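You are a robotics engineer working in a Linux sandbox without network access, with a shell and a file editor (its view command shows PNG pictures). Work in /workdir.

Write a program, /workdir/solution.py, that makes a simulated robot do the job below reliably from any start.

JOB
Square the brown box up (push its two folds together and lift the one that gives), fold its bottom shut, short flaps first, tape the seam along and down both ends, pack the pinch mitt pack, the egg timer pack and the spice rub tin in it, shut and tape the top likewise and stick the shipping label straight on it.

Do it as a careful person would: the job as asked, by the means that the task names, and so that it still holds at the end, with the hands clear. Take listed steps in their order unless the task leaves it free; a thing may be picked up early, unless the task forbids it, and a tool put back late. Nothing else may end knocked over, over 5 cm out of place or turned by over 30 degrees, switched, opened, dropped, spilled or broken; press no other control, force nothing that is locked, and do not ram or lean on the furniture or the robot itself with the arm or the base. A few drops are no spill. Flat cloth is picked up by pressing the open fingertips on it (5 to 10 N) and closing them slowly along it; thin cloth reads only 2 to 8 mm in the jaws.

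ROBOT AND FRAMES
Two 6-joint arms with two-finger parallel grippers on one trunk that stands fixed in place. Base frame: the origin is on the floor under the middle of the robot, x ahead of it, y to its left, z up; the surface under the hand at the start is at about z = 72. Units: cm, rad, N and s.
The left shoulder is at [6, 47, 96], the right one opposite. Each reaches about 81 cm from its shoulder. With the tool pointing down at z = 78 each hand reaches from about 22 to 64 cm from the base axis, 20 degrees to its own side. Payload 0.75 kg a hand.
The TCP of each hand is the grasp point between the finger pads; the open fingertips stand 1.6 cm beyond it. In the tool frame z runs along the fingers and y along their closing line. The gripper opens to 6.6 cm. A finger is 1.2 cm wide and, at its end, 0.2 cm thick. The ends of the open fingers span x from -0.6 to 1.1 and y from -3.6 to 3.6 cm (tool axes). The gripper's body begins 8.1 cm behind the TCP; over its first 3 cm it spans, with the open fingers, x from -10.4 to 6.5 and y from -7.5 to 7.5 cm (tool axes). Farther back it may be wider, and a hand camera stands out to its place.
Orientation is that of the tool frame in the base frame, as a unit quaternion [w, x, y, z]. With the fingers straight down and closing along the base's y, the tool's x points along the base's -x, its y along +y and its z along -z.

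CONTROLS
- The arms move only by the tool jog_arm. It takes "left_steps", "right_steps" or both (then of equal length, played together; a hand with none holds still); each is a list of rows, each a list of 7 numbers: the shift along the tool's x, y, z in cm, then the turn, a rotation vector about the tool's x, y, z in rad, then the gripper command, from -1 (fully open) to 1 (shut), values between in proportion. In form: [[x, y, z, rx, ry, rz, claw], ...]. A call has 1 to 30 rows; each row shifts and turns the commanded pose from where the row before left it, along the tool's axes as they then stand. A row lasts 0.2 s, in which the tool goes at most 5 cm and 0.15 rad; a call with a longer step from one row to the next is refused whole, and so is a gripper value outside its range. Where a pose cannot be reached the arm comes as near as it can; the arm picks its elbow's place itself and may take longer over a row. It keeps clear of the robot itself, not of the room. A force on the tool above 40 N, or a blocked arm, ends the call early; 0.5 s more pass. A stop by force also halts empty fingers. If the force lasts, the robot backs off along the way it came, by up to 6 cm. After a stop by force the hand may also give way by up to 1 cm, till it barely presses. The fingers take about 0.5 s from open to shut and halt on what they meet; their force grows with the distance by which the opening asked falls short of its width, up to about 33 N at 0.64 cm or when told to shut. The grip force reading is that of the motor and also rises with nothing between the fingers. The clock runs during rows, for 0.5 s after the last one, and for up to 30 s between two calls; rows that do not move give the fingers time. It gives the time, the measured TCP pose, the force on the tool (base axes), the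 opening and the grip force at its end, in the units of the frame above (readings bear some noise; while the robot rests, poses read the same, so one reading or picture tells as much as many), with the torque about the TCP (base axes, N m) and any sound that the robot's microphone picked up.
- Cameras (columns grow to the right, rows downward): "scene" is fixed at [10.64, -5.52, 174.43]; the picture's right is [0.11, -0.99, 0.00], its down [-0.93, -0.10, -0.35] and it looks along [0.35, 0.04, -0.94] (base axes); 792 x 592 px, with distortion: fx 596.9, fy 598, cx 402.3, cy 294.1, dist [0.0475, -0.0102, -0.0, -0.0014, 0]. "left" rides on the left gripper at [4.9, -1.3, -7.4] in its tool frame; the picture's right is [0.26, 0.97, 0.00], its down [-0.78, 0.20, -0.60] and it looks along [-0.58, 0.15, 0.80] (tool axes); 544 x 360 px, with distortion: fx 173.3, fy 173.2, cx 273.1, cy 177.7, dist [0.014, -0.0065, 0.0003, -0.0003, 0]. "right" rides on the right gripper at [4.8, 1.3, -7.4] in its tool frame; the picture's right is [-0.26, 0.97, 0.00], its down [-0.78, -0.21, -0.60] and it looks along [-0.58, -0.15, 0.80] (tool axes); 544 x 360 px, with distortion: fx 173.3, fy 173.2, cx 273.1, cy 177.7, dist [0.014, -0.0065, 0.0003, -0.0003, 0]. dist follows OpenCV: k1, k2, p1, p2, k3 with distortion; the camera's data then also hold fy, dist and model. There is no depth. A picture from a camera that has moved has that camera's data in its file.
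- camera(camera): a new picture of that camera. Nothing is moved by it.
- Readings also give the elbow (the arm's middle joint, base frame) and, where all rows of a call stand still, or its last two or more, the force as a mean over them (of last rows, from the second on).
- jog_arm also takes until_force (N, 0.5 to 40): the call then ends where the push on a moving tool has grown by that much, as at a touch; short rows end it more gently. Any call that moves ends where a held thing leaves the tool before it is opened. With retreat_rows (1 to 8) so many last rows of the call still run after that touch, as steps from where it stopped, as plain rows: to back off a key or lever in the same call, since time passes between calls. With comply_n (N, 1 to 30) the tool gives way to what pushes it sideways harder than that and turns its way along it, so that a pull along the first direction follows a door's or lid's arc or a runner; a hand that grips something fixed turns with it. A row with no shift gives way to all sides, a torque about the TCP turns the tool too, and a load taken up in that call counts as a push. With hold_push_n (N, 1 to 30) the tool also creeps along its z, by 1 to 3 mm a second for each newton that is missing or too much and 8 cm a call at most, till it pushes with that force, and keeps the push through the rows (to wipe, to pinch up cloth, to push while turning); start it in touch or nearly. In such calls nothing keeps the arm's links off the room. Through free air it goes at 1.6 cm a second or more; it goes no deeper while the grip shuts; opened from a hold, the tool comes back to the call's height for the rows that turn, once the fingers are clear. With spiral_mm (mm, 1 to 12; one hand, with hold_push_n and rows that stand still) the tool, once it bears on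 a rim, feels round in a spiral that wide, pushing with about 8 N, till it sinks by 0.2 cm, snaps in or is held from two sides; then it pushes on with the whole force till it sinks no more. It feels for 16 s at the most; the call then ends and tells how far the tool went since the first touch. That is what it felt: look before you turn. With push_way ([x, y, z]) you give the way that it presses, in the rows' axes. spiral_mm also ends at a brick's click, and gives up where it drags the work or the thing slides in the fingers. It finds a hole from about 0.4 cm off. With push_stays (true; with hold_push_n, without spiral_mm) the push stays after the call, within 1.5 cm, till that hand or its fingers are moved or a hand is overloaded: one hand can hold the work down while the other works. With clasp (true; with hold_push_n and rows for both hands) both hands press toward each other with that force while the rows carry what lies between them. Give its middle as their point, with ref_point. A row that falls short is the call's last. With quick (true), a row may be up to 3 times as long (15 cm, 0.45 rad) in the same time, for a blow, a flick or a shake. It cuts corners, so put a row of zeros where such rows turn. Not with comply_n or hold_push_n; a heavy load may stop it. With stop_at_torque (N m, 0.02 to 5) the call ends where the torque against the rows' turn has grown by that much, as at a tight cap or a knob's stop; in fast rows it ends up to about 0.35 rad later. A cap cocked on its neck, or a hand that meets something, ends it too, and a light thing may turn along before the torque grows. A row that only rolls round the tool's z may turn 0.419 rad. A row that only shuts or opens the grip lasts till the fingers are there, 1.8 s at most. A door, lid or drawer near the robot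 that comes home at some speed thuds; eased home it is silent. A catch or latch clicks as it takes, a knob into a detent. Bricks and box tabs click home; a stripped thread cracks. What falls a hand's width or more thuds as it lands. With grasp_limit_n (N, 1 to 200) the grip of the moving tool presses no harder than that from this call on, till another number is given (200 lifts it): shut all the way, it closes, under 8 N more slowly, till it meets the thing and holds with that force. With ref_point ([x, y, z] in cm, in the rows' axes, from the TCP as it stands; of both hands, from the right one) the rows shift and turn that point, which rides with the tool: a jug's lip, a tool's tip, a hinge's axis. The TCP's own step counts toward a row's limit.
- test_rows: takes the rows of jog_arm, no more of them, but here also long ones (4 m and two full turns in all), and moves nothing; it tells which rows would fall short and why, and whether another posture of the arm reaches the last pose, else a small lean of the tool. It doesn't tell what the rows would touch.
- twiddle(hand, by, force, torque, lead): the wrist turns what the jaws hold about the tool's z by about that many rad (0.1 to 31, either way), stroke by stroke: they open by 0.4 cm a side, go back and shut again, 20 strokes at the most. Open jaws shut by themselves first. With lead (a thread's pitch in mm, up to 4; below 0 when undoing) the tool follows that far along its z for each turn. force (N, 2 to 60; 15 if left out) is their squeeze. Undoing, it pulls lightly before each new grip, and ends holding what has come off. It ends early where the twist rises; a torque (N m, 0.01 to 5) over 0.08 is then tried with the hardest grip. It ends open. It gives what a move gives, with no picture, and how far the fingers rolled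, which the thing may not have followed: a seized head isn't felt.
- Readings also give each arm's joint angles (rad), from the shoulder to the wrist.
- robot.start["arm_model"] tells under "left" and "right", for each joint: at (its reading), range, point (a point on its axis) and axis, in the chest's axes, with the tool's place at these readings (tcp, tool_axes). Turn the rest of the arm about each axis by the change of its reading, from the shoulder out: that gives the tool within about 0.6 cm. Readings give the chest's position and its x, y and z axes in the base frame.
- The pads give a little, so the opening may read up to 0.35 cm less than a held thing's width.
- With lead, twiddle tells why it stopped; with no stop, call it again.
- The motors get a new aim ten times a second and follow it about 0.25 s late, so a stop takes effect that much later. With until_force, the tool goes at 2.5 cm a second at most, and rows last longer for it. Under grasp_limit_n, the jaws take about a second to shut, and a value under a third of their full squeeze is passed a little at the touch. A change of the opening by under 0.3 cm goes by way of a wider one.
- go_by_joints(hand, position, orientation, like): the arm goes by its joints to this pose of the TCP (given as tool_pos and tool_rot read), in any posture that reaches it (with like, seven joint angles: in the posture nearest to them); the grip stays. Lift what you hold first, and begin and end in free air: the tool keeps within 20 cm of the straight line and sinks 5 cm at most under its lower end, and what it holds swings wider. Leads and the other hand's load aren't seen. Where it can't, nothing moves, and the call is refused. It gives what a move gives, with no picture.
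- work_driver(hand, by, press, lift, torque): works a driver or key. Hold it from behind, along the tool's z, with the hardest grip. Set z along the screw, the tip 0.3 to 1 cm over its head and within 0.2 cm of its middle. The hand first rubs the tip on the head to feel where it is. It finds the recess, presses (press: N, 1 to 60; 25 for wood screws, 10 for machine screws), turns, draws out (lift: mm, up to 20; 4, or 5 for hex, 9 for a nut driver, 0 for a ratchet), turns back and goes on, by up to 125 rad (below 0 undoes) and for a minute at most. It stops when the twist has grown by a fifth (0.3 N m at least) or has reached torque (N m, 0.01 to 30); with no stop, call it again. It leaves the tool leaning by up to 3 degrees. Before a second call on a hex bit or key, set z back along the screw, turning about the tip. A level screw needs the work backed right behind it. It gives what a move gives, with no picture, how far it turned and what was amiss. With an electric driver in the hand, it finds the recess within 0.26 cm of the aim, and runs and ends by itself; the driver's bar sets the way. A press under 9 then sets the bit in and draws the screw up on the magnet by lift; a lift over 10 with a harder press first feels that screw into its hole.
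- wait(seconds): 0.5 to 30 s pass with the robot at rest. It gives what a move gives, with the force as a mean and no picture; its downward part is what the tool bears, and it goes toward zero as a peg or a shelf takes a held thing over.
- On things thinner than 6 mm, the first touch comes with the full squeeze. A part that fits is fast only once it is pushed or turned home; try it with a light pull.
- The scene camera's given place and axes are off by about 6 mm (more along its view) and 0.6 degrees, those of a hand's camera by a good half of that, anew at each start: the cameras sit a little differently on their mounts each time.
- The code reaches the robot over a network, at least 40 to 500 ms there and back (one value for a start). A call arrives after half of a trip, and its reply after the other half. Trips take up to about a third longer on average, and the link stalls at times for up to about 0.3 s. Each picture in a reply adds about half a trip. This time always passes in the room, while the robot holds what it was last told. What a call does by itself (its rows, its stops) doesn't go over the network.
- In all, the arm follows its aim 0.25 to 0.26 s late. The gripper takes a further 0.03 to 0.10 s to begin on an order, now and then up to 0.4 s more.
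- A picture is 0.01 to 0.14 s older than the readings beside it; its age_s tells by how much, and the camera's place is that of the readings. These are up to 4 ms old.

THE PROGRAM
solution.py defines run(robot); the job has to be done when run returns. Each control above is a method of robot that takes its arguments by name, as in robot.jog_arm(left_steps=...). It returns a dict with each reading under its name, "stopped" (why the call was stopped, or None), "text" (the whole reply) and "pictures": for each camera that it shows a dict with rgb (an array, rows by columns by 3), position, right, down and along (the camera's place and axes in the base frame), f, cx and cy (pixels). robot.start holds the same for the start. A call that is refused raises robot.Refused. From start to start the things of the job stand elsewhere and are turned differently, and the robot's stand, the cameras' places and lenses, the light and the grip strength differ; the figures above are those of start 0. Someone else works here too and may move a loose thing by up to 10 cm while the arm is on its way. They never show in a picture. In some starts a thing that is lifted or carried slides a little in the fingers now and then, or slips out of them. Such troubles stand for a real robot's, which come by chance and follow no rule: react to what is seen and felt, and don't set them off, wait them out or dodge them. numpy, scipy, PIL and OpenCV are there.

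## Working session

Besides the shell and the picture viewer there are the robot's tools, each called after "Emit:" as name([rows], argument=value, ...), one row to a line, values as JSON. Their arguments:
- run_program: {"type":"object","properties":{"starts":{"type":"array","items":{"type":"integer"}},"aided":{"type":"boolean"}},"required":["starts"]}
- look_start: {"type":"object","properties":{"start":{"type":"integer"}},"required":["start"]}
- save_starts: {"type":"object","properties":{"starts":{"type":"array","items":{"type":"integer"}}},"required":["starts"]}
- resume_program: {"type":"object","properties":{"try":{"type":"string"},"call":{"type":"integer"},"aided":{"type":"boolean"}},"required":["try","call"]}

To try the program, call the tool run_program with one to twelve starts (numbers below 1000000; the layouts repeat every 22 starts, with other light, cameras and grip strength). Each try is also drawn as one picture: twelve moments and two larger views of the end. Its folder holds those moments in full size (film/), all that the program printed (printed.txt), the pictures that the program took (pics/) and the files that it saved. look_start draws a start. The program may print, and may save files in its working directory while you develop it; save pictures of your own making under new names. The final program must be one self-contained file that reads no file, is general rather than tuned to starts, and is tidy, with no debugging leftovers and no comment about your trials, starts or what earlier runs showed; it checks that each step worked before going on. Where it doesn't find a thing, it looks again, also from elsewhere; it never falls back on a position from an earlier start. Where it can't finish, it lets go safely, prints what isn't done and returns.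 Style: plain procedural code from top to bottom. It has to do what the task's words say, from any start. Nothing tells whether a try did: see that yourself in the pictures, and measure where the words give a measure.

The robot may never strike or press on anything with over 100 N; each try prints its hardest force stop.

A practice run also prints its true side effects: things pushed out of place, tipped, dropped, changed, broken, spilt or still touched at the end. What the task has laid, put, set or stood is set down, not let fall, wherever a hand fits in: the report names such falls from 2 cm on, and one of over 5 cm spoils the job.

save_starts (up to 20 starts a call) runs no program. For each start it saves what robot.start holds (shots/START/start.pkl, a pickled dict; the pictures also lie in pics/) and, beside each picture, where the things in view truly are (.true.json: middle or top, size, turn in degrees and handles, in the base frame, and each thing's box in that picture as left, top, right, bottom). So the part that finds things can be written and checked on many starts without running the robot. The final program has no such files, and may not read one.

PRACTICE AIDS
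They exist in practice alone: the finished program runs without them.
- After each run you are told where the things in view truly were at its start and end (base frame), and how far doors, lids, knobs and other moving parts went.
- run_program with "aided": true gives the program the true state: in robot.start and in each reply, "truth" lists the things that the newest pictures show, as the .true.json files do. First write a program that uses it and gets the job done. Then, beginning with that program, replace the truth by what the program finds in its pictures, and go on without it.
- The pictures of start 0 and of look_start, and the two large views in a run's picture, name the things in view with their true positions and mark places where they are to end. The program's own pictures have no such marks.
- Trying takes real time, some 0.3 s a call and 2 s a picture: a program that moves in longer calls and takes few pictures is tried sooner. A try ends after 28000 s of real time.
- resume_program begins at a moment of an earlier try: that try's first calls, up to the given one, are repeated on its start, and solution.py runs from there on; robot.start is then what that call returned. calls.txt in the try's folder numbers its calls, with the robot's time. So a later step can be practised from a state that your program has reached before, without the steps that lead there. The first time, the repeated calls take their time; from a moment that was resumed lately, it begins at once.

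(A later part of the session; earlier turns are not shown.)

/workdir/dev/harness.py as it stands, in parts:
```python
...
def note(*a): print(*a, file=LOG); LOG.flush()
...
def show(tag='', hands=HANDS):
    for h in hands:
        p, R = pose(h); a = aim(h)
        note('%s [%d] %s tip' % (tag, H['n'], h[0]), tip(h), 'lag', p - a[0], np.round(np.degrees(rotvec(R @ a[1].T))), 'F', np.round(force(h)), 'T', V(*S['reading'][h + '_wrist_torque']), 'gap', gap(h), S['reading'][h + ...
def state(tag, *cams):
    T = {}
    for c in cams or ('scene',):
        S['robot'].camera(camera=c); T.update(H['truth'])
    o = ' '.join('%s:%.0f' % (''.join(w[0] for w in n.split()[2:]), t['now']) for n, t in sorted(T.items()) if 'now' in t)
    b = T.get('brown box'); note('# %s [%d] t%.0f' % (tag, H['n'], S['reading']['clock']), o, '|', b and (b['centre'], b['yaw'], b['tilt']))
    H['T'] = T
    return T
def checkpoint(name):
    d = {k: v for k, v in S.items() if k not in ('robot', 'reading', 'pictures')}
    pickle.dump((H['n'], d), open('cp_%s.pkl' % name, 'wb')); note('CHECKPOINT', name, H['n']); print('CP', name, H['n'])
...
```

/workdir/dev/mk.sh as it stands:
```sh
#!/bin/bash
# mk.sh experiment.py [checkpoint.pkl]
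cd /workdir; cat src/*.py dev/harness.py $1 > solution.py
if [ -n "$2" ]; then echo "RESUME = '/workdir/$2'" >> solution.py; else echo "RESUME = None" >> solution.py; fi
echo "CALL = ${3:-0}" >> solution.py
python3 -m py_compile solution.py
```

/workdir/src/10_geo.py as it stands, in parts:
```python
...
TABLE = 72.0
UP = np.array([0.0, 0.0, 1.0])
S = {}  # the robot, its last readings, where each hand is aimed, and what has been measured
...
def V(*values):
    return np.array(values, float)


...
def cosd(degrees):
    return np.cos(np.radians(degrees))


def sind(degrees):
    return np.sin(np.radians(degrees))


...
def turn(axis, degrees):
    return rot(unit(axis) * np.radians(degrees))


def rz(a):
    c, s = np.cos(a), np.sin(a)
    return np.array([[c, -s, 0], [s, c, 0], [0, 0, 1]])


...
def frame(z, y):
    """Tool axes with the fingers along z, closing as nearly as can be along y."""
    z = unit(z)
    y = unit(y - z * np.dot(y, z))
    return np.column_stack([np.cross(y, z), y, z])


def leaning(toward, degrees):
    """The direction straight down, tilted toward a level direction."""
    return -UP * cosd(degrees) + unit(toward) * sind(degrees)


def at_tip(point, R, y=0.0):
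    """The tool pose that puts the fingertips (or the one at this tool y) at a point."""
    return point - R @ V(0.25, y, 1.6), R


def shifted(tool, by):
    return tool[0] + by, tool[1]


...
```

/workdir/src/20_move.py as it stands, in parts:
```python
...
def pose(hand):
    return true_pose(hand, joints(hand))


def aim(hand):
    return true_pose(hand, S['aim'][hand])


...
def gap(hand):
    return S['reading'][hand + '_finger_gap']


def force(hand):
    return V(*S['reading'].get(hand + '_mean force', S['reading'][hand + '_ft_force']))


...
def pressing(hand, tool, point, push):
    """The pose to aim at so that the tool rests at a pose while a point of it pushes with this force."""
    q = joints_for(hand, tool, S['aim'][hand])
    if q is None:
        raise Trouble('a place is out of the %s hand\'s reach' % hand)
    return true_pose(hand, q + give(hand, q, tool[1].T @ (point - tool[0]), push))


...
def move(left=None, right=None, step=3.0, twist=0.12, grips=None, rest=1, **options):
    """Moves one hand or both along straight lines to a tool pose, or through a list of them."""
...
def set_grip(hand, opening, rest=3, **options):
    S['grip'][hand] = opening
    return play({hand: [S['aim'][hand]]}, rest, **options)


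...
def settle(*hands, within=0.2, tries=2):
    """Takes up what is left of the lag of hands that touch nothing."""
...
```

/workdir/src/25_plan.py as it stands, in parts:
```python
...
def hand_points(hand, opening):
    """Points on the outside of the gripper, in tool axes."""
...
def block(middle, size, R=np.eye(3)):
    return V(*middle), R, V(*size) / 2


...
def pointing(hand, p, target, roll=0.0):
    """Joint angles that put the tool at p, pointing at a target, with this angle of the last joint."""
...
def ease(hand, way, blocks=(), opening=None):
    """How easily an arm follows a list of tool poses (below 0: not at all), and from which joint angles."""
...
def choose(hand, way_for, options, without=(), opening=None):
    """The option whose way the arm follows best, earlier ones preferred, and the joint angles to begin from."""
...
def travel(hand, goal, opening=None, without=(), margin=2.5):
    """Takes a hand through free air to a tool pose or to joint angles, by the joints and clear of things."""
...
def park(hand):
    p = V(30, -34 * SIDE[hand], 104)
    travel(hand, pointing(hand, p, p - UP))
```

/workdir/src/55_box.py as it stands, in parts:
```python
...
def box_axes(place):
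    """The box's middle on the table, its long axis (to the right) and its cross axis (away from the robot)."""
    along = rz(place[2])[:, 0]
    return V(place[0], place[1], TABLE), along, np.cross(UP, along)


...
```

View /workdir/start0/pics/000_scene.png

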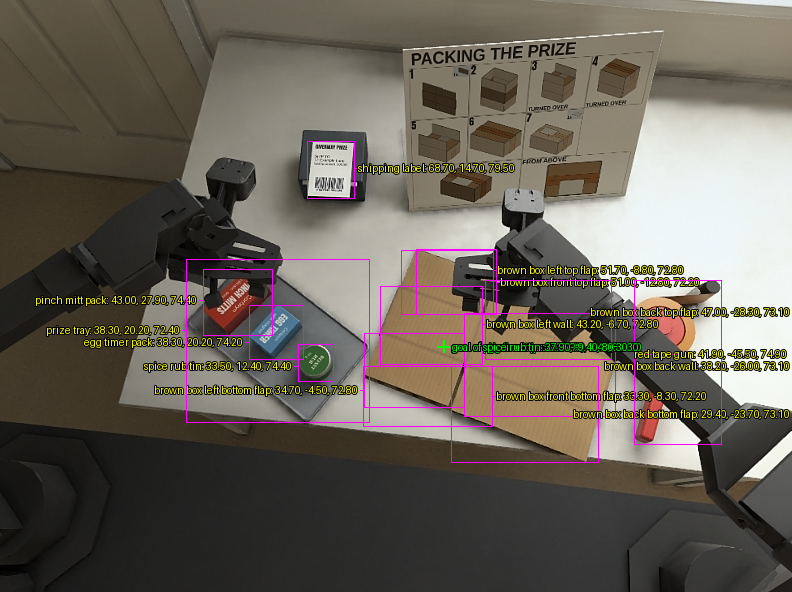

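```bash
cd /workdir; cat dev/e6.py dev/e7.py; python3 - <<'E'
import json
for t in json.load(open('shots/3/pics/000_scene.true.json'))['things']: print(t)
E
cat dev/t21.py; cat dev/mont.py
```

```text
def square_try(o, ex):
    ey = np.cross(UP, ex)
    RL, RR = frame(leaning(ex, 19), np.cross(UP, ex)), frame(leaning(-ex, 27), np.cross(UP, -ex))
    L0 = o - ex * 13.5; R0 = o + ex * 29.5
    travel('right', at_tip(R0 + UP * 6, RR), 3.0); travel('left', at_tip(L0 + UP * 6, RL), 3.0); show('up')
    move(left=at_tip(L0 + UP * 1.5, RL), right=at_tip(R0 + UP * 1.5, RR), step=1.5); settle(*HANDS); show('low')
    move(left=at_tip(L0 - UP * 0.1, RL), right=at_tip(R0 - UP * 0.0, RR), step=0.4, rest=2); show('touch')
    zl, zr = [UP * (tip(h)[2] - TABLE + d) for h, d in zip(HANDS, (0.25, 0.4))]
    move(left=at_tip(L0 + zl, RL), right=at_tip(R0 + zr, RR), step=0.4, rest=2); show('hover')
    move(left=at_tip(o - ex * 12.4 + zl, RL), right=at_tip(o + ex * 28.2 + zr, RR), step=0.5); show('push'); state('push', 'scene', 'left', 'right')
    for d in (1, 2, 3):
        move(right=at_tip(o + ex * (28.2 - d) + zr + UP * (d - 1) * 0.7, RR), step=0.3); show('push%d' % d); state('push')
    hinge = o + ex * 12 + UP * 0.4
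    move(right=at_tip(hinge + 14.5 * (ex * cosd(20) + UP * sind(20)), RR), step=0.5); show('20'); state('20')
    for a0, a1 in ((20, 40), (40, 70), (70, 85), (85, 100)):
        move(right=[at_tip(hinge + 15.6 * (ex * cosd(a) + UP * sind(a)), RR) for a in np.arange(a0 + 5, a1 + 1, 5)], step=0.7); show('arc%d' % a1)
        state('arc%d' % a1)
        if a1 == 40:
            checkpoint('a40')
            move(left=at_tip(o - ex * 12.6 + zl + UP * 0.3, frame(leaning(ex, 50), np.cross(UP, ex)))); show('lean'); state('lean')
    checkpoint('open')
    move(right=shifted(aim('right'), ex * 3), step=1); state('back3')
    move(right=shifted(aim('right'), ex * 3), step=1); state('back6')
    move(right=shifted(aim('right'), ex * 8 + UP * 6), step=1); state('back')
    S['robot'].wait(seconds=10); state('wait')
def experiment():
    square_try(V(*S['flat'][:2], TABLE), rz(S['flat'][2])[:, 0])
def experiment():
    o, ex = V(*S['flat'][:2], TABLE), rz(S['flat'][2])[:, 0]; ey = np.cross(UP, ex)
    RR = aim('right')[1]; hinge = o + ex * 11.4 + UP * 0.4
    def arc(a0, a1, r=15.8, R=None):
        move(right=[at_tip(hinge + r * (ex * cosd(a) + UP * sind(a)), RR if R is None else R) for a in np.linspace(a0, a1, int(abs(a1 - a0) / 5) + 1)], step=0.8); show('arc%d' % a1, ['right']); state('arc%d' % a1)
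    state('a', 'scene', 'right')
    move(left=[shifted(aim('left'), -ex * 3 + UP * 5), shifted(aim('left'), -ex * 18 + UP * 10)], step=1.5); state('left away')
    arc(100, 120, 15.6); arc(120, 135, 15.6); arc(135, 150, 15.6); state('b', 'scene', 'right')
    arc(150, 120, 16.2); arc(120, 90, 16.6); arc(90, 60, 17.5); arc(60, 40, 17.5); S['reading'] = S['robot'].wait(seconds=10); state('free')
{'name': 'brown box', 'centre': [39.9, -10.8, 72.2], 'size': [24.0, 10.1, 0.4], 'yaw': -73.0, 'tilt': 0, 'foot_top_z': [72.0, 72.3]}
{'name': 'pinch mitt pack', 'centre': [47.4, 15.0, 74.4], 'size': [10.5, 5.2, 4.0], 'yaw': 37.0, 'tilt': 0, 'foot_top_z': [72.4, 76.4], 'box': [302, 266, 366, 318]}
{'name': 'brown box inside', 'top': [35.6, -12.2, 80.3], 'size': [22.8, 14.8], 'yaw': -73.0}
{'name': 'egg timer pack', 'centre': [41.5, 21.8, 74.2], 'size': [7.5, 5.0, 3.6], 'yaw': 41.0, 'tilt': 0, 'foot_top_z': [72.4, 76.0], 'box': [259, 263, 311, 304]}
{'name': 'spice rub tin', 'centre': [35.5, 28.8, 74.4], 'size': [5.6, 5.6, 4.0], 'yaw': 41.0, 'tilt': 0, 'foot_top_z': [72.4, 76.4], 'box': [219, 256, 255, 290]}
{'name': 'shipping label', 'centre': [66.6, 18.4, 79.5], 'size': [7.6, 11.4, 0.0], 'yaw': -83.0, 'tilt': 0, 'foot_top_z': [79.4, 79.6], 'box': [394, 228, 475, 250]}
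{'name': 'brown box left bottom flap', 'centre': [30.3, -9.6, 72.8], 'handles': [[28.0, -13.0, 72.9]], 'moves': 'turns', 'axis': [0.3, -0.95, 0.03], 'pivot': [34.2, -8.4, 72.8], 'now': 0.0, 'shut_open': [90.0, 0.0], 'box': [210, 363, 341, 435]}
{'name': 'prize tray', 'centre': [41.5, 21.8, 72.4], 'size': [17.0, 29.0, 0.8], 'yaw': 41.0, 'tilt': 0, 'foot_top_z': [72.0, 72.8], 'box': [181, 264, 388, 331]}
{'name': 'brown box left wall', 'centre': [38.7, -7.0, 72.8], 'moves': 'turns', 'axis': [-0.95, -0.3, 0.0], 'pivot': [41.1, -14.6, 72.9], 'now': 2.0, 'shut_open': [90.0, 0.0], 'box': [264, 342, 402, 408]}
{'name': 'brown box front bottom flap', 'centre': [31.2, -13.6, 72.2], 'handles': [[26.9, -10.8, 72.2]], 'moves': 'turns', 'axis': [-0.3, 0.95, 0.0], 'pivot': [35.0, -12.4, 72.2], 'now': 0.0, 'shut_open': [90.0, 0.0], 'box': [207, 386, 335, 478]}
{'name': 'brown box left top flap', 'centre': [47.0, -4.4, 72.8], 'handles': [[50.1, -3.4, 72.8]], 'moves': 'turns', 'axis': [-0.3, 0.95, -0.03], 'pivot': [43.1, -5.6, 72.8], 'now': 0.0, 'shut_open': [90.0, 0.0], 'box': [325, 326, 446, 380]}
{'name': 'brown box front top flap', 'centre': [48.6, -8.1, 72.2], 'handles': [[51.7, -7.1, 72.2]], 'moves': 'turns', 'axis': [0.3, -0.95, 0.0], 'pivot': [44.7, -9.3, 72.2], 'now': 0.0, 'shut_open': [90.0, 0.0], 'box': [406, 363, 444, 380]}
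{'name': 'brown box back bottom flap', 'centre': [35.9, -28.8, 73.1], 'handles': [[34.0, -33.5, 73.1]], 'moves': 'turns', 'axis': [0.3, -0.95, 0.0], 'pivot': [39.8, -27.6, 73.1], 'now': 0.0, 'shut_open': [90.0, 0.0], 'box': [282, 409, 501, 555]}
{'name': 'brown box back wall', 'centre': [44.7, -26.1, 73.1], 'moves': 'turns', 'axis': [-0.95, -0.3, 0.0], 'pivot': [48.2, -37.5, 72.9], 'now': 178.0, 'shut_open': [90.0, 0.0], 'box': [339, 379, 570, 515]}
{'name': 'brown box back top flap', 'centre': [53.4, -23.4, 73.1], 'handles': [[56.4, -22.4, 73.1]], 'moves': 'turns', 'axis': [-0.3, 0.95, 0.0], 'pivot': [49.5, -24.6, 73.1], 'now': 0.0, 'shut_open': [90.0, 0.0], 'box': [407, 360, 610, 467]}
{'name': 'brown box right bottom flap', 'centre': [37.5, -32.5, 72.5], 'handles': [[33.7, -31.1, 72.4]], 'moves': 'turns', 'axis': [-0.3, 0.95, -0.03], 'pivot': [41.4, -31.3, 72.5], 'now': -0.0, 'shut_open': [90.0, 0.0], 'box': [331, 475, 503, 556]}
exec(open('/workdir/dev/load.py').read())
note=print
fake(3); print(GRIP)
def report(name,way):
    rows=[way[0]]+straight({'right':way[0]},{'right':way},3,0.12)['right']
    for q in joints_for('right',way[0]):
        path=follow('right',rows,q)
        if path is None: 
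            n=len(rows)
            while n>1 and follow('right',rows[:n],q) is None: n-=1
            print(name,'fails at',n,len(rows),q,follow('right',rows[:n],q)[-1]); continue
        P=np.array(path); print(name,P.min(0),P.max(0),'bench %.1f'%path_clearance('right',path,S['room']['bench']),'end',P[-1])
S['grip']['right']=2.2
for m,h in ((V(42.2,-50.3,74.9),-7),(V(41.9,-45.5,74.9),-17),(V(41,-40,74.9),15),(V(36,-55,74.9),0)):
    G0=rz(np.radians(h)); way=roll_over(m+G0@GRIP,G0); way.append((way[-1][0] + UP * 17 + G0[:, 0] * 6, upright(np.radians(h) + np.pi, 20) @ GUN_TO_TOOL)); report('pick',way)
S['held']['right'] = (GUN - GRIP) @ GUN_TO_TOOL
for place in (V(38,-12,-0.07),V(36,-11,0),V(38,-17,0),V(38,-12,0.2)):
  for L in (40,55):
    middle,along,across=box_axes(place)
    def gun(a, z, lean): return gun_tool(middle - along * a + UP * (18.5 + z), upright(place[2] + np.pi, lean))
    report('%s %d'%(place,L),[gun(-16,-5,5),gun(-13.6,1.2,10),gun(-2,1.2,15),gun(13.6,1.2,L),gun(13.6,-6,L),gun(17,-5,20)])
import cv2,sys,numpy as np
# usage: mont.py cols scale files...
cols=int(sys.argv[1]); sc=float(sys.argv[2])
import glob,os
if os.path.exists('/workdir/view/v.png'): os.remove('/workdir/view/v.png')
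fs=[g+('@'+a.split('@')[1] if '@' in a else '') for a in sys.argv[3:] for g in sorted(glob.glob(a.split('@')[0]))]
ims=[]
for f in fs:
    crop=None
    if '@' in f: f,c=f.split('@'); crop=list(map(int,c.split(',')))
    im=cv2.imread(f)
    if crop: im=im[crop[1]:crop[3],crop[0]:crop[2]]
    im=cv2.resize(im,None,fx=sc,fy=sc,interpolation=cv2.INTER_CUBIC if sc>1 else cv2.INTER_AREA)
    cv2.putText(im,f.split('/')[-1][:-4],(3,12),0,0.45,(0,255,255),1); ims.append(im)
H=max(i.shape[0] for i in ims);W=max(i.shape[1] for i in ims)
rows=(len(ims)+cols-1)//cols
o=np.zeros((rows*H,cols*W,3),np.uint8)
for k,i in enumerate(ims): o[k//cols*H:k//cols*H+i.shape[0],k%cols*W:k%cols*W+i.shape[1]]=i
cv2.imwrite('/workdir/view/v.png',o)
```

```bash
cd /workdir
cat > src/60_gun.py <<'E'
# ---------------------------------------------------------------- the tape gun
# Its axes: u from the handle to the head, v to the left and w up, as it lies on the table.

ROLLER, ROLL = V(14.15, -5.05, 0), V(3.6, 0.8, 0)
GUN_TO_TOOL = frame(-UP, V(0, 1, 0))
SHALLOW, DEEP = at_tip(V(-4.5, -1.7, -2.45), GUN_TO_TOOL)[0], V(-5.2, -1.7, -3.9)  # the TCP in the two grips


def gun_points():
    angles = np.linspace(0, 2 * np.pi, 16, endpoint=False)
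    ring = np.stack([np.cos(angles), np.sin(angles), 0 * angles], 1)
    return np.vstack([ROLLER + 1.2 * ring + V(0, 0, w) for w in (-2.9, 2.6)] + [ROLL + 5.5 * ring + V(0, 0, w) for w in (-2.5, 2.5)]
                     + [[(u, v, w) for v in (-2.8, -0.6) for u, w in ((-3.5, -2.9), (-15.3, -1.5), (-15.3, 1.5))]])


GUN = gun_points()


def gun_tool(roller, G):
    """The tool pose that puts the held gun's roller at a point, with the gun's axes G."""
    return roller + G @ (S['gun grip'] - ROLLER), G @ GUN_TO_TOOL


def carry_gun(grip):
    S['gun grip'] = grip
    S['held']['right'] = (GUN - grip) @ GUN_TO_TOOL
    S['weight']['right'] = (V(3, -0.5, 0) - grip) @ GUN_TO_TOOL, UP * 4.0


def upright(heading, lean):
    """The gun's axes when it stands on its roller and leans toward a level heading (rad), the way it is drawn."""
    way = rz(heading)[:, 0]
    u, w = -UP * cosd(lean) - way * sind(lean), np.cross(UP, way)
    return np.column_stack([u, np.cross(w, u), w])


def roll_over(place, grip):
    """Tool poses that roll the gun up from its side, its head resting on the table, and then lift it upright."""
    G0, way = rz(place[2]), []
    p = V(place[0], place[1], TABLE) + G0 @ ((grip + V(0, 0.2, 0)) * V(1, 1, 0))
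    solid = np.vstack([GUN - grip, (hand_points('right', 1.5) + V(0, 0, 0.45)) @ GUN_TO_TOOL.T])
    for angle in range(0, 91, 10):
        G = G0 @ turn((1, 0, 0), angle) @ turn((0, 0, 1), -np.interp(angle, (45, 90), (0, 20)))
        way.append((p - UP * (solid @ G.T)[:, 2].min() - G0[:, 1] * 3 * angle / 90, G @ GUN_TO_TOOL))
    return way + [(way[-1][0] + UP * 17 + G0[:, 0] * 6, upright(place[2] + np.pi, 20) @ GUN_TO_TOOL)]


def take_gun(place):
    way = roll_over(place, SHALLOW)
    travel('right', ease('right', [shifted(way[0], UP * 7)] + way)[1], 5.0)
    move(right=shifted(way[0], UP * 3), step=1.5)
    settle('right')
    move(right=way[0], step=1)
    settle('right')
    set_grip('right', 0)
    del S['room']['gun']
    move(right=way[1:-1], step=1, twist=0.08)
    carry_gun(SHALLOW)
    move(right=[way[-1], shifted(way[-1], V(-2, 8, 8))], step=1.5, twist=0.1)


def deepen_grip():
    """The left hand holds the gun while the right takes it deeper in its fingers, where it cannot twist."""
    G, roller = upright(np.pi, 10), V(36, -10, 99)
    travel('right', gun_tool(roller, G))
    settle('right')
    grasp = roller + G @ (V(-11.8, -1.7, 0) - ROLLER), frame(G[:, 2], -G[:, 1])
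    travel('left', shifted(grasp, -G[:, 2] * 8), 5.0)
    move(left=grasp, step=1.5)
    settle('left')
    set_grip('left', 0)
    show('both')
    del S['weight']['right']
    S['gun grip'] = DEEP
    set_grip('right', 3.6)
    move(right=gun_tool(roller, G), step=1)
    settle('right')
    set_grip('right', 0)
    carry_gun(DEEP)
    set_grip('left', 5)
    move(left=shifted(grasp, -G[:, 2] * 12), step=2)


def lay_gun(place):
    way = roll_over(place, S['gun grip'])[::-1]
    above = shifted(way[0], V(-2, 8, 8))
    travel('right', ease('right', [above] + way)[1])
    move(right=[way[0], shifted(way[1], UP * 0.5)], step=1.5, twist=0.1)
    move(right=[shifted(tool, UP * 0.3) for tool in way[2:-1]] + way[-1:], step=1, twist=0.08)
    show('laid', ['right'])
    del S['weight']['right'], S['held']['right']
    set_grip('right', 2.6)
    set_grip('right', 5)
    move(right=shifted(way[-1], UP * 9), step=1.5)
    note_gun(place)


def note_gun(place):
    S['room']['gun'] = [block((place[0], place[1], TABLE + 2.9), (31, 13, 5.8), rz(place[2]))]


# ---------------------------------------------------------------- taping

def hold_flaps(place, top):
    """Presses both long flaps shut with the open left hand astride the near part of their seam."""
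    middle, along, across = box_axes(place)

    def astride(style, height):
        back = -along * cosd(style[0]) + across * sind(style[0])
        return at_tip(middle - along * 6 + UP * (top + height), frame(leaning(-back, 50), np.cross(UP, back) * style[1]))

    style, q = choose('left', lambda style: [astride(style, 8), astride(style, 0)],
                      [(angle, side) for angle in (25, 35, 45) for side in (-1, 1)], ['box'], 6.6)
    travel('left', q, 6.6)
    settle('left')
    move(left=astride(style, 2.5), step=0.7)
    move(left=pressing('left', astride(style, 0), middle - along * 6 + UP * top, -UP * 14), step=0.5)
    return style[1]


def pin_box(place, top, side):
    """Moves the left hand from the seam to the left flap, where it presses the box on the table."""
    middle, along, across = box_axes(place)
    point, R = middle + across * 5.8 + UP * top, frame(leaning(-across, 50), -along * side)
    up = shifted(aim('left'), UP * 4)
    move(left=[up, shifted(up, across * 7), at_tip(point + UP * 3, R)], grips={'left': 3.0}, step=2)
    settle('left')
    move(left=pressing('left', at_tip(point, R), point, -UP * 15), step=0.6)


def tape(place, top):
    """Draws the tape up the far end, along the seam and down the near end, and cuts it there."""
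    middle, along, across = box_axes(place)

    def roller_at(near, height, lean, toward=0.0, upward=0.0):
        point = middle - along * near + UP * (top + height)
        return pressing('right', gun_tool(point, upright(place[2] + np.pi, lean)), point, -along * toward + UP * upward)

    def draw(*stops, step=0.5, rest=1):
        r = move(right=[roller_at(*stop) for stop in stops], step=step, twist=0.06, rest=rest)
        p, R = pose('right'); roller = p + R @ GUN_TO_TOOL @ (ROLLER - S['gun grip']) - middle
        note(str(stops[-1]), r or '', '[%d] roller a %.2f z %.2f y %.2f' % (H['n'], -roller @ along, roller[2] - top, roller @ across), 'F', force('right').round(), 'T', V(*S['reading']['right_wrist_torque']), gap('right'))

    draw((-18, 9, 5), step=2)
    side = hold_flaps(place, top)
    draw((-16, -4.5, 5), step=1)
    settle('right')
    checkpoint('ready')
    draw((-13.6, -4.5, 5), (-13.6, -4.5, 5, 6), rest=2)
    draw((-13.6, -0.4, 5, 6, 1))
    draw((-13.6, -0.1, 5, 3.5, 1), (-13.4, 0.8, 8, 2.5), (-12.6, 1.2, 12, 1.5, -1), (-12, 1.2, 15, 1, -8))
    draw((-2, 1.2, 15, 0.7, -9))
    state('half')
    pin_box(place, top, side)
    draw((4, 1.2, 25, 0.7, -9), (11.8, 1.2, 40, 0.7, -9), (12.6, 1.2, 42, 0.5, -6))
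    draw((13.4, 0.9, 46, 0, -2), (14.2, 0, 50))
    checkpoint('edge')
    draw((13.6, -0.3, 50, -6.5), rest=2)
    draw((13.6, -5.5, 50, -6.5, -1))
    state('down')
    for lean in (42, 36, 30, 24):
        draw((13.6, -5.5, lean, -4))
    draw((17, -5, 30), (18, 5, 20), step=1)
    move(left=shifted(aim('left'), across * 8 + UP * 10), step=2)
E
cat > dev/e29.py <<'E'
def boxblock(place, h=26.4): S['room']['box'] = [block((*place[:2], 72 + h / 2), (24.8, 16.8, h), rz(place[2]))]
def experiment():
    place = V(37.95, -11.85, np.radians(-4)); top = 18.5; gun = V(42.2, -50.3, np.radians(-7))
    middle, along, across = box_axes(place)
    S['weight'] = {}; boxblock(place, 24); note_gun(gun); park('left')
    take_gun(gun); deepen_grip(); checkpoint('deep'); tape(place, top); boxblock(place, 18.5); state('taped'); checkpoint('taped')
    park('left'); lay_gun(gun); state('laid'); note(H['T'].get('red tape gun')); checkpoint('laid')
    for h, p, t in (('left', V(17, 3, 98), middle - along * 12.4 + UP * 14), ('right', V(58, -26, 100), middle + along * 12.4 + UP * 14)):
        for roll in (0, 0.5, -0.5):
            q = pointing(h, p, t, roll)
            if q is not None: travel(h, q); state('look', h); park(h); break
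        else: note('no posture', p)
E
dev/mk.sh dev/e29.py runs/043_start3/cp_long.pkl
```

```text
(no output)
```

Emit:
resume_program(try="043_start3", call=150, aided=true)

```text
start 3: the program ran to its end; ended at 512 s after 60 calls; force stops 0; side effects: none; picture: runs/053_start3/film.png
truly, at the start (base frame, cm): brown box middle [39.9, -10.8, 72.2], turned -73.0 degrees; pinch mitt pack middle [47.4, 15.0, 74.4], turned 37.0 degrees; brown box inside top [35.6, -12.2, 80.3], turned -73.0 degrees; egg timer pack middle [41.5, 21.8, 74.2], turned 41.0 degrees; spice rub tin middle [35.5, 28.8, 74.4], turned 41.0 degrees; shipping label middle [66.6, 18.4, 79.5], turned -83.0 degrees; brown box left bottom flap middle [30.3, -9.6, 72.8], turned to 0.0 degrees (shut 90.0, open 0.0); prize tray middle [41.5, 21.8, 72.4], turned 41.0 degrees; brown box left wall middle [38.7, -7.0, 72.8], turned to 2.0 degrees (shut 90.0, open 0.0); brown box front bottom flap middle [31.2, -13.6, 72.2], turned to 0.0 degrees (shut 90.0, open 0.0); brown box left top flap middle [47.0, -4.4, 72.8], turned to 0.0 degrees (shut 90.0, open 0.0); brown box front top flap middle [48.6, -8.1, 72.2], turned to 0.0 degrees (shut 90.0, open 0.0); brown box back bottom flap middle [35.9, -28.8, 73.1], turned to 0.0 degrees (shut 90.0, open 0.0); brown box back wall middle [44.7, -26.1, 73.1], turned to 178.0 degrees (shut 90.0, open 0.0); brown box back top flap middle [53.4, -23.4, 73.1], turned to 0.0 degrees (shut 90.0, open 0.0); brown box right bottom flap middle [37.5, -32.5, 72.5], turned to -0.0 degrees (shut 90.0, open 0.0)
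truly, at the end (base frame, cm): brown box middle [37.2, -20.0, 85.1], turned -4.0 degrees; brown box inside top [37.7, -11.9, 89.6], turned -4.0 degrees; spice rub tin middle [35.2, 30.6, 74.4], turned 42.0 degrees; shipping label middle [66.6, 18.4, 79.5], turned -83.0 degrees; red tape gun middle [42.2, -50.5, 74.9], turned -8.0 degrees; brown box front top flap middle [37.2, -20.0, 76.0], turned to 0.4 degrees (shut 90.0, open 0.0); prize tray middle [41.4, 23.9, 72.4], turned 43.0 degrees; brown box front bottom flap middle [37.5, -16.0, 90.2], turned to 90.2 degrees (shut 90.0, open 0.0); brown box right wall middle [50.2, -12.7, 85.1], turned to 88.0 degrees (shut 90.0, open 0.0); brown box left bottom flap middle [29.9, -11.4, 89.7], turned to 91.8 degrees (shut 90.0, open 0.0); brown box right top flap middle [50.2, -12.7, 76.4], turned to -0.0 degrees (shut 90.0, open 0.0); brown box left wall middle [25.8, -11.0, 85.1], turned to 88.0 degrees (shut 90.0, open 0.0); brown box left top flap middle [25.9, -11.0, 76.4], turned to 1.0 degrees (shut 90.0, open 0.0); brown box back wall middle [38.8, -3.7, 85.1], turned to 92.0 degrees (shut 90.0, open 0.0); brown box back bottom flap middle [38.6, -7.8, 90.2], turned to 90.3 degrees (shut 90.0, open 0.0)
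truly, parts that move: brown box left bottom flap turns from 90 (shut) to 0 (open) degrees: 0 at the start, 0 to 91.9 on the way, 91.8 at the end; brown box left wall turns from 90 (shut) to 0 (open) degrees: 2 at the start, 2 to 88 on the way, 88 at the end; brown box front bottom flap turns from 90 (shut) to 0 (open) degrees: 0 at the start, 0 to 90.4 on the way, 90.2 at the end; brown box left top flap turns from 90 (shut) to 0 (open) degrees: 0 at the start, 0 to 1.1 on the way, 1 at the end; brown box front top flap turns from 90 (shut) to 0 (open) degrees: 0 at the start, 0 to 0.8 on the way, 0.4 at the end; brown box back bottom flap turns from 90 (shut) to 0 (open) degrees: 0 at the start, 0 to 90.4 on the way, 90.3 at the end; brown box back wall turns from 90 (shut) to 0 (open) degrees: 178 at the start, 92 to 178 on the way, 92 at the end; brown box back top flap turns from 90 (shut) to 0 (open) degrees: 0 at the start, 0 to 1.9 on the way, 1.9 at the end
CP deep 170
CP ready 177
CP edge 189
CP taped 199
CP laid 207
```

```bash
cd /workdir; dev/L; R=$(ls -d runs/* | tail -1); ls $R/*.png
```

```text
runs/053_start3
both [164] l tip [ 34.95 -11.38 125.46] lag [0.19 0.21 0.07] [-0.  0.  0.] F [ 7. -9.  1.] T [-0.21  0.05  0.15] gap 2.17 24.0
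both [164] r tip [ 35.84  -7.49 117.67] lag [-0.22  0.06 -0.27] [-0. -1.  0.] F [ 7.  5. -5.] T [ 0.04 -0.05  0.02] gap 2.17 23.4
CHECKPOINT deep 170
(-18, 9, 5)  [171] roller a -17.88 z 9.13 y -0.16 F [-26.  -9. -11.] T [ 0.4   0.1  -0.35] 1.39
   choose left (np.float64(0.9839736115867833), (25, -1))
(-16, -4.5, 5)  [176] roller a -16.05 z -4.11 y -0.05 F [2. 1. 1.] T [-0.1   0.04 -0.29] 1.39
CHECKPOINT ready 177
   call 178 ['heard: rip']
(-13.6, -4.5, 5, 6)  [178] roller a -13.13 z -4.93 y 0.08 F [13.  2. -6.] T [ 0.26 -1.08  0.13] 1.43
   call 179 ['heard: rip']
(-13.6, -0.4, 5, 6, 1)  [179] roller a -13.02 z -1.01 y 0.28 F [  8.  -0. -13.] T [ 0.37 -0.99  0.45] 1.47
   call 180 ['heard: rip']
(-12, 1.2, 15, 1, -8)  [180] roller a -12.87 z 0.58 y -0.71 F [20.  5. -2.] T [ 0.   -0.67  0.6 ] 1.4
   call 181 ['heard: rip']
(-2, 1.2, 15, 0.7, -9)  [181] roller a -1.98 z 1.34 y -0.02 F [11.  4.  4.] T [-0.1  -0.3   0.41] 1.4
# half [182] t429 bbf:90 bw:92 fbf:90 ftf:1 lbf:92 ltf:1 lw:88 rbf:92 rtf:-0 rw:88 | ([37.0, -19.9, 85.1], -4.0, 90)
   call 187 ['heard: snap, rip']
(12.6, 1.2, 42, 0.5, -6)  [188] roller a 14.22 z 0.05 y -0.37 F [ 2.  4. -1.] T [0.45 0.18 0.24] 1.4
(14.2, 0, 50)  [189] roller a 14.16 z -0.20 y -0.14 F [1. 1. 4.] T [-0.14  0.31 -0.04] 1.4
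CHECKPOINT edge 189
(13.6, -0.3, 50, -6.5)  [190] roller a 13.21 z -0.14 y -0.11 F [-7.  1.  4.] T [-0.06  1.28 -0.33] 1.45
   call 191 ['heard: snap']
(13.6, -5.5, 50, -6.5, -1)  [191] roller a 13.22 z -5.70 y -0.17 F [-5.  4.  5.] T [-0.08  1.21 -0.22] 1.45
# down [192] t459 bbf:90 bw:92 fbf:90 ftf:0 lbf:92 ltf:1 lw:88 rbf:92 rtf:-0 rw:88 | ([37.0, -19.8, 85.1], -4.0, 90)
(13.6, -5.5, 42, -4)  [193] roller a 13.10 z -5.60 y -0.36 F [ -3.   1. -18.] T [ 0.59  0.83 -0.05] 1.52
(13.6, -5.5, 36, -4)  [194] roller a 13.26 z -5.18 y 0.22 F [ -6.   0. -14.] T [ 0.49  0.72 -0.19] 1.52
(13.6, -5.5, 30, -4)  [195] roller a 13.68 z -5.00 y 0.43 F [-10.  -1.  -5.] T [-0.14  0.78 -0.34] 1.51
(13.6, -5.5, 24, -4)  [196] roller a 14.03 z -4.81 y 0.76 F [-14.  -6.   2.] T [ 0.    0.89 -0.41] 1.52
(18, 5, 20)  [197] roller a 18.12 z 4.57 y -0.28 F [  1.   1. -12.] T [0.47 0.26 0.2 ] 1.39
# taped [199] t475 bbf:90 bw:92 fbf:90 ftf:0 lbf:92 ltf:1 lw:88 rtf:-0 rw:88 | ([37.2, -20.0, 85.1], -4.0, 90)
CHECKPOINT taped 199
laid [203] r tip [ 36.52 -51.16  72.07] lag [-0.08 -0.05 -0.38] [ 0.  0. -0.] F [ 5. -1.  2.] T [-0.21  0.24 -0.17] gap 1.38 23.8
# laid [207] t501 bbf:90 bw:92 fbf:90 ftf:0 lbf:92 ltf:1 lw:88 rtf:-0 rw:88 | ([37.2, -20.0, 85.1], -4.0, 90)
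{'name': 'red tape gun', 'centre': [42.2, -50.5, 74.9], 'size': [30.7, 12.5, 5.8], 'yaw': -8.0, 'tilt': 0, 'foot_top_z': [72.0, 77.8], 'handles': [[32.7, -51.0, 74.9]]}
CHECKPOINT laid 207
# look [209] t506 bbf:90 btf:2 bw:92 fbf:90 ftf:0 lbf:92 ltf:1 lw:88 rtf:-0 rw:88 | ([37.2, -20.0, 85.1], -4.0, 90)
no posture [ 58. -26. 100.]
runs/053_start3/182_scene.png
runs/053_start3/192_scene.png
runs/053_start3/199_scene.png
runs/053_start3/207_scene.png
runs/053_start3/209_left.png
runs/053_start3/film.png
```

```bash
cd /workdir; R=runs/053_start3; sed -n 181,192p $R/calls.txt | cut -c1-150; python3 dev/mont.py 2 1.6 $R/182_scene.png@150,100,550,450 $R/192_scene.png@150,100,550,450 $R/207_scene.png@150,100,550,450 $R/209_left.png@72,10,472,360
```

```text
181 429.3 s jog_arm
182 429.6 s camera
183 434.0 s jog_arm
184 435.2 s jog_arm
185 436.5 s jog_arm
186 439.5 s jog_arm
187 445.3 s jog_arm
188 451.0 s jog_arm
189 453.8 s jog_arm
190 456.0 s jog_arm
191 459.2 s jog_arm
192 459.5 s camera
```

View /workdir/view/v.png

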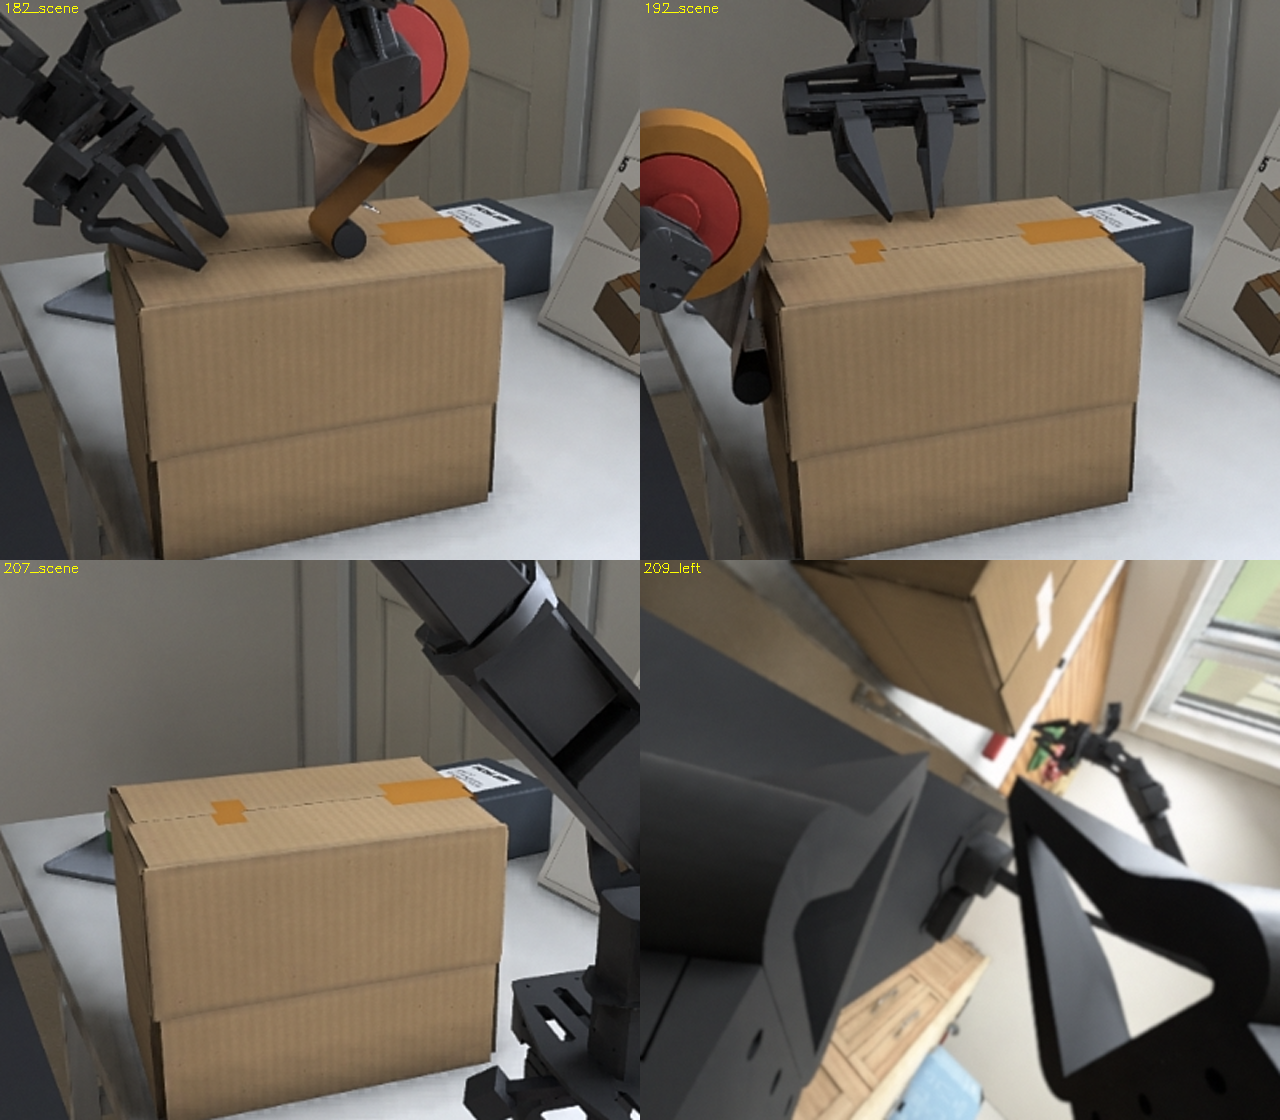

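```bash
cd /workdir; cat > dev/tapehead.py <<'E'
def boxblock(place, h=26.4): S['room']['box'] = [block((*place[:2], 72 + h / 2), (24.8, 16.8, h), rz(place[2]))]
def experiment():
    place = V(37.95, -11.85, np.radians(-4)); top = 18.5
    middle, along, across = box_axes(place)
    def gun(a, z, lean, fa=0, fz=0):
        p = middle - along * a + UP * (top + z)
        return pressing('right', gun_tool(p, upright(place[2] + np.pi, lean)), p, -along * fa + UP * fz)
    def go(*ways, cams=(), step=0.5, **k):
        r = move(right=[gun(*w) for w in ways], step=step, twist=0.06, **k); p, R = pose('right')
        roller = p + R @ GUN_TO_TOOL @ (ROLLER - S['gun grip']) - middle
        note(str(ways[-1]), r or '', '[%d] roller a %.2f z %.2f y %.2f' % (H['n'], -roller @ along, roller[2] - top, roller @ across), 'F', force('right').round(), 'T', V(*S['reading']['right_wrist_torque']), gap('right'))
        if cams: state('', *cams)
    def inspect():
        boxblock(place, 18.5); move(left=shifted(aim('left'), across * 8 + UP * 10), step=2); move(right=shifted(aim('right'), V(14, -22, 3)), step=2)
        travel('left', pointing('left', V(16, -2, 95), middle - along * 12.4 + UP * 22, 0), 6.6); state('look', 'left', 'scene')
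E
cat dev/tapehead.py - > dev/e30.py <<'E'
    go((-13.6, -4.5, 5), (-13.6, -4.5, 5, 6), rest=2)
    go((-13.6, -0.4, 5, 6, 1))
    go((-13.6, -0.1, 5, 3.5, 1), (-13.4, 0.8, 8, 2.5), (-12.6, 1.2, 12, 1.5, -1), (-12, 1.2, 15, 1, -12))
    go((-2, 1.2, 15, 0.7, -15))
    pin_box(place, top, -1)
    go((4, 1.2, 25, 0.7, -15)); go((11.8, 1.2, 40, 0.7, -15), cams=['scene']); go((12.4, 1.2, 42, 0.5, -8))
    go((13.4, 0.9, 46, 0, -2), (14.2, 0, 50))
    checkpoint('edge')
    go((13.6, -0.3, 50, -6.5), rest=2)
    go((13.6, -2.5, 50, -6.5, -1));  go((13.6, -5.5, 50, -6.5, -1), cams=['scene'])
    go((13.6, -5.5, 38, -4)); go((13.6, -5.5, 30, -4)); go((17, -5, 30), cams=['scene']); go((18, 5, 20), step=1)
    inspect()
E
dev/mk.sh dev/e30.py runs/053_start3/cp_ready.pkl
```

```text
(no output)
```

Emit:
resume_program(try="053_start3", call=177, aided=true)

```text
start 3: the program ran to its end; ended at 486 s after 28 calls; force stops 0; side effects: parcel gun is still touched; picture: runs/054_start3/film.png
truly, at the start (base frame, cm): brown box middle [39.9, -10.8, 72.2], turned -73.0 degrees; pinch mitt pack middle [47.4, 15.0, 74.4], turned 37.0 degrees; brown box inside top [35.6, -12.2, 80.3], turned -73.0 degrees; egg timer pack middle [41.5, 21.8, 74.2], turned 41.0 degrees; spice rub tin middle [35.5, 28.8, 74.4], turned 41.0 degrees; shipping label middle [66.6, 18.4, 79.5], turned -83.0 degrees; brown box left bottom flap middle [30.3, -9.6, 72.8], turned to 0.0 degrees (shut 90.0, open 0.0); prize tray middle [41.5, 21.8, 72.4], turned 41.0 degrees; brown box left wall middle [38.7, -7.0, 72.8], turned to 2.0 degrees (shut 90.0, open 0.0); brown box front bottom flap middle [31.2, -13.6, 72.2], turned to 0.0 degrees (shut 90.0, open 0.0); brown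 box left top flap middle [47.0, -4.4, 72.8], turned to 0.0 degrees (shut 90.0, open 0.0); brown box front top flap middle [48.6, -8.1, 72.2], turned to 0.0 degrees (shut 90.0, open 0.0); brown box back bottom flap middle [35.9, -28.8, 73.1], turned to 0.0 degrees (shut 90.0, open 0.0); brown box back wall middle [44.7, -26.1, 73.1], turned to 178.0 degrees (shut 90.0, open 0.0); brown box back top flap middle [53.4, -23.4, 73.1], turned to 0.0 degrees (shut 90.0, open 0.0); brown box right bottom flap middle [37.5, -32.5, 72.5], turned to -0.0 degrees (shut 90.0, open 0.0)
truly, at the end (base frame, cm): brown box middle [29.9, -17.4, 85.1], turned 2.0 degrees; pinch mitt pack middle [47.5, 17.2, 74.4], turned 39.0 degrees; brown box inside top [29.6, -9.2, 89.6], turned 2.0 degrees; shipping label middle [66.6, 18.4, 79.5], turned -83.0 degrees; red tape gun middle [34.2, -33.4, 112.6], turned 2.0 degrees; brown box left bottom flap middle [21.8, -9.7, 89.7], turned to 91.8 degrees (shut 90.0, open 0.0); brown box left wall middle [17.7, -9.6, 85.1], turned to 87.7 degrees (shut 90.0, open 0.0); brown box back bottom flap middle [30.1, -5.1, 90.2], turned to 90.4 degrees (shut 90.0, open 0.0); brown box back wall middle [29.9, -1.0, 85.1], turned to 92.3 degrees (shut 90.0, open 0.0); brown box front bottom flap middle [29.7, -13.3, 90.2], turned to 90.4 degrees (shut 90.0, open 0.0); brown box back top flap middle [29.9, -1.1, 76.0], turned to 1.2 degrees (shut 90.0, open 0.0); brown box front top flap middle [29.9, -17.4, 76.0], turned to 0.2 degrees (shut 90.0, open 0.0); brown box right wall middle [42.1, -8.8, 85.1], turned to 87.7 degrees (shut 90.0, open 0.0); brown box right top flap middle [42.1, -8.8, 76.4], turned to -0.0 degrees (shut 90.0, open 0.0); prize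 tray middle [41.4, 23.9, 72.4], turned 43.0 degrees
truly, parts that move: brown box left bottom flap turns from 90 (shut) to 0 (open) degrees: 0 at the start, 0 to 91.9 on the way, 91.8 at the end; brown box left wall turns from 90 (shut) to 0 (open) degrees: 2 at the start, 2 to 87.8 on the way, 87.7 at the end; brown box front bottom flap turns from 90 (shut) to 0 (open) degrees: 0 at the start, 0 to 90.4 on the way, 90.4 at the end; brown box left top flap turns from 90 (shut) to 0 (open) degrees: 0 at the start, 0 to 1.1 on the way, 1 at the end; brown box front top flap turns from 90 (shut) to 0 (open) degrees: 0 at the start, 0 to 1 on the way, 0.2 at the end; brown box back bottom flap turns from 90 (shut) to 0 (open) degrees: 0 at the start, 0 to 90.4 on the way, 90.4 at the end; brown box back wall turns from 90 (shut) to 0 (open) degrees: 178 at the start, 92.3 to 178 on the way, 92.3 at the end; brown box back top flap turns from 90 (shut) to 0 (open) degrees: 0 at the start, 0 to 1.2 on the way, 1.2 at the end
CP edge 189
```

```bash
cd /workdir; dev/L 130; R=$(ls -d runs/* | tail -1); python3 dev/mont.py 3 1.1 "$R/*_scene.png@100,100,500,450" $R/*_left.png@72,10,472,360
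```

```text
runs/054_start3
   call 178 ['heard: rip']
(-13.6, -4.5, 5, 6)  [178] roller a -13.01 z -4.94 y 0.11 F [ 9.  0. -6.] T [ 0.16 -1.05 -0.03] 1.44
   call 179 ['heard: rip']
(-13.6, -0.4, 5, 6, 1)  [179] roller a -12.99 z -1.08 y 0.24 F [  8.  -1. -14.] T [ 0.4  -1.03  0.49] 1.44
   call 180 ['heard: rip']
(-12, 1.2, 15, 1, -12)  [180] roller a -12.93 z -0.23 y -1.09 F [18.  5. -4.] T [ 0.41 -0.76  0.5 ] 1.41
(-2, 1.2, 15, 0.7, -15)  [181] roller a -3.75 z -1.09 y -1.72 F [22.  5. -6.] T [ 0.26 -1.13  0.67] 2.15
(4, 1.2, 25, 0.7, -15)  [185] roller a 4.87 z 0.39 y -0.10 F [10.  6.  5.] T [-0.18 -0.85  0.44] 2.19
   call 186 ['heard: snap']
(11.8, 1.2, 40, 0.7, -15)  [186] roller a 13.85 z -0.47 y -0.25 F [6. 7. 3.] T [ 0.   -0.96  0.37] 2.18
#  [187] t449 bbf:90 bw:92 fbf:90 ftf:0 lbf:92 lw:88 rbf:92 rtf:-0 rw:88 | ([29.7, -17.5, 85.1], 2.0, 90)
(12.4, 1.2, 42, 0.5, -8)  [188] roller a 13.14 z 0.45 y -0.15 F [6. 6. 1.] T [ 0.22 -0.58  0.29] 1.74
(14.2, 0, 50)  [189] roller a 13.11 z 1.46 y 0.29 F [2. 1. 8.] T [-0.46 -0.48 -0.07] 1.36
CHECKPOINT edge 189
(13.6, -0.3, 50, -6.5)  [190] roller a 10.60 z 1.55 y -0.59 F [0. 1. 3.] T [0.35 0.01 0.13] 1.35
(13.6, -2.5, 50, -6.5, -1)  [191] roller a 9.40 z 1.27 y -0.12 F [-0.  2. 10.] T [-0.53 -0.99  0.1 ] 1.37
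(13.6, -5.5, 50, -6.5, -1)  [192] roller a 8.94 z -1.02 y -0.23 F [ 2.  2. 11.] T [-0.71 -1.35  0.06] 1.8
#  [193] t460 bbf:90 bw:92 fbf:90 ftf:0 lbf:92 lw:88 rbf:92 rtf:-0 rw:88 | ([29.7, -17.5, 85.1], 2.0, 90)
(13.6, -5.5, 38, -4)  [194] roller a 8.48 z -0.93 y 0.38 F [-2. -2. -0.] T [-0.15 -1.57 -0.12] 1.87
(13.6, -5.5, 30, -4)  [195] roller a 7.73 z -1.00 y 0.72 F [-4. -4.  4.] T [-0.42 -1.6  -0.24] 2.01
   call 196 ['heard: rip, rip']
(17, -5, 30)  [196] roller a 13.26 z -1.46 y 1.11 F [6. 5. 7.] T [-0.11 -1.91  0.39] 2.29
#  [197] t469 bbf:90 bw:92 fbf:90 ftf:0 lbf:92 lw:88 rbf:92 rtf:-0 rw:88 | ([29.7, -17.5, 85.1], 2.0, 90)
   call 198 ['heard: rip']
(18, 5, 20)  [198] roller a 18.17 z 4.42 y -0.27 F [  2.   3. -12.] T [0.46 0.22 0.22] 1.32
   call 200 ['heard: snap']
# look [205] t485 bbf:90 btf:1 bw:92 fbf:90 ftf:0 lbf:92 lw:88 rbf:92 rtf:-0 rw:88 | ([29.9, -17.4, 85.1], 2.0, 90)
```

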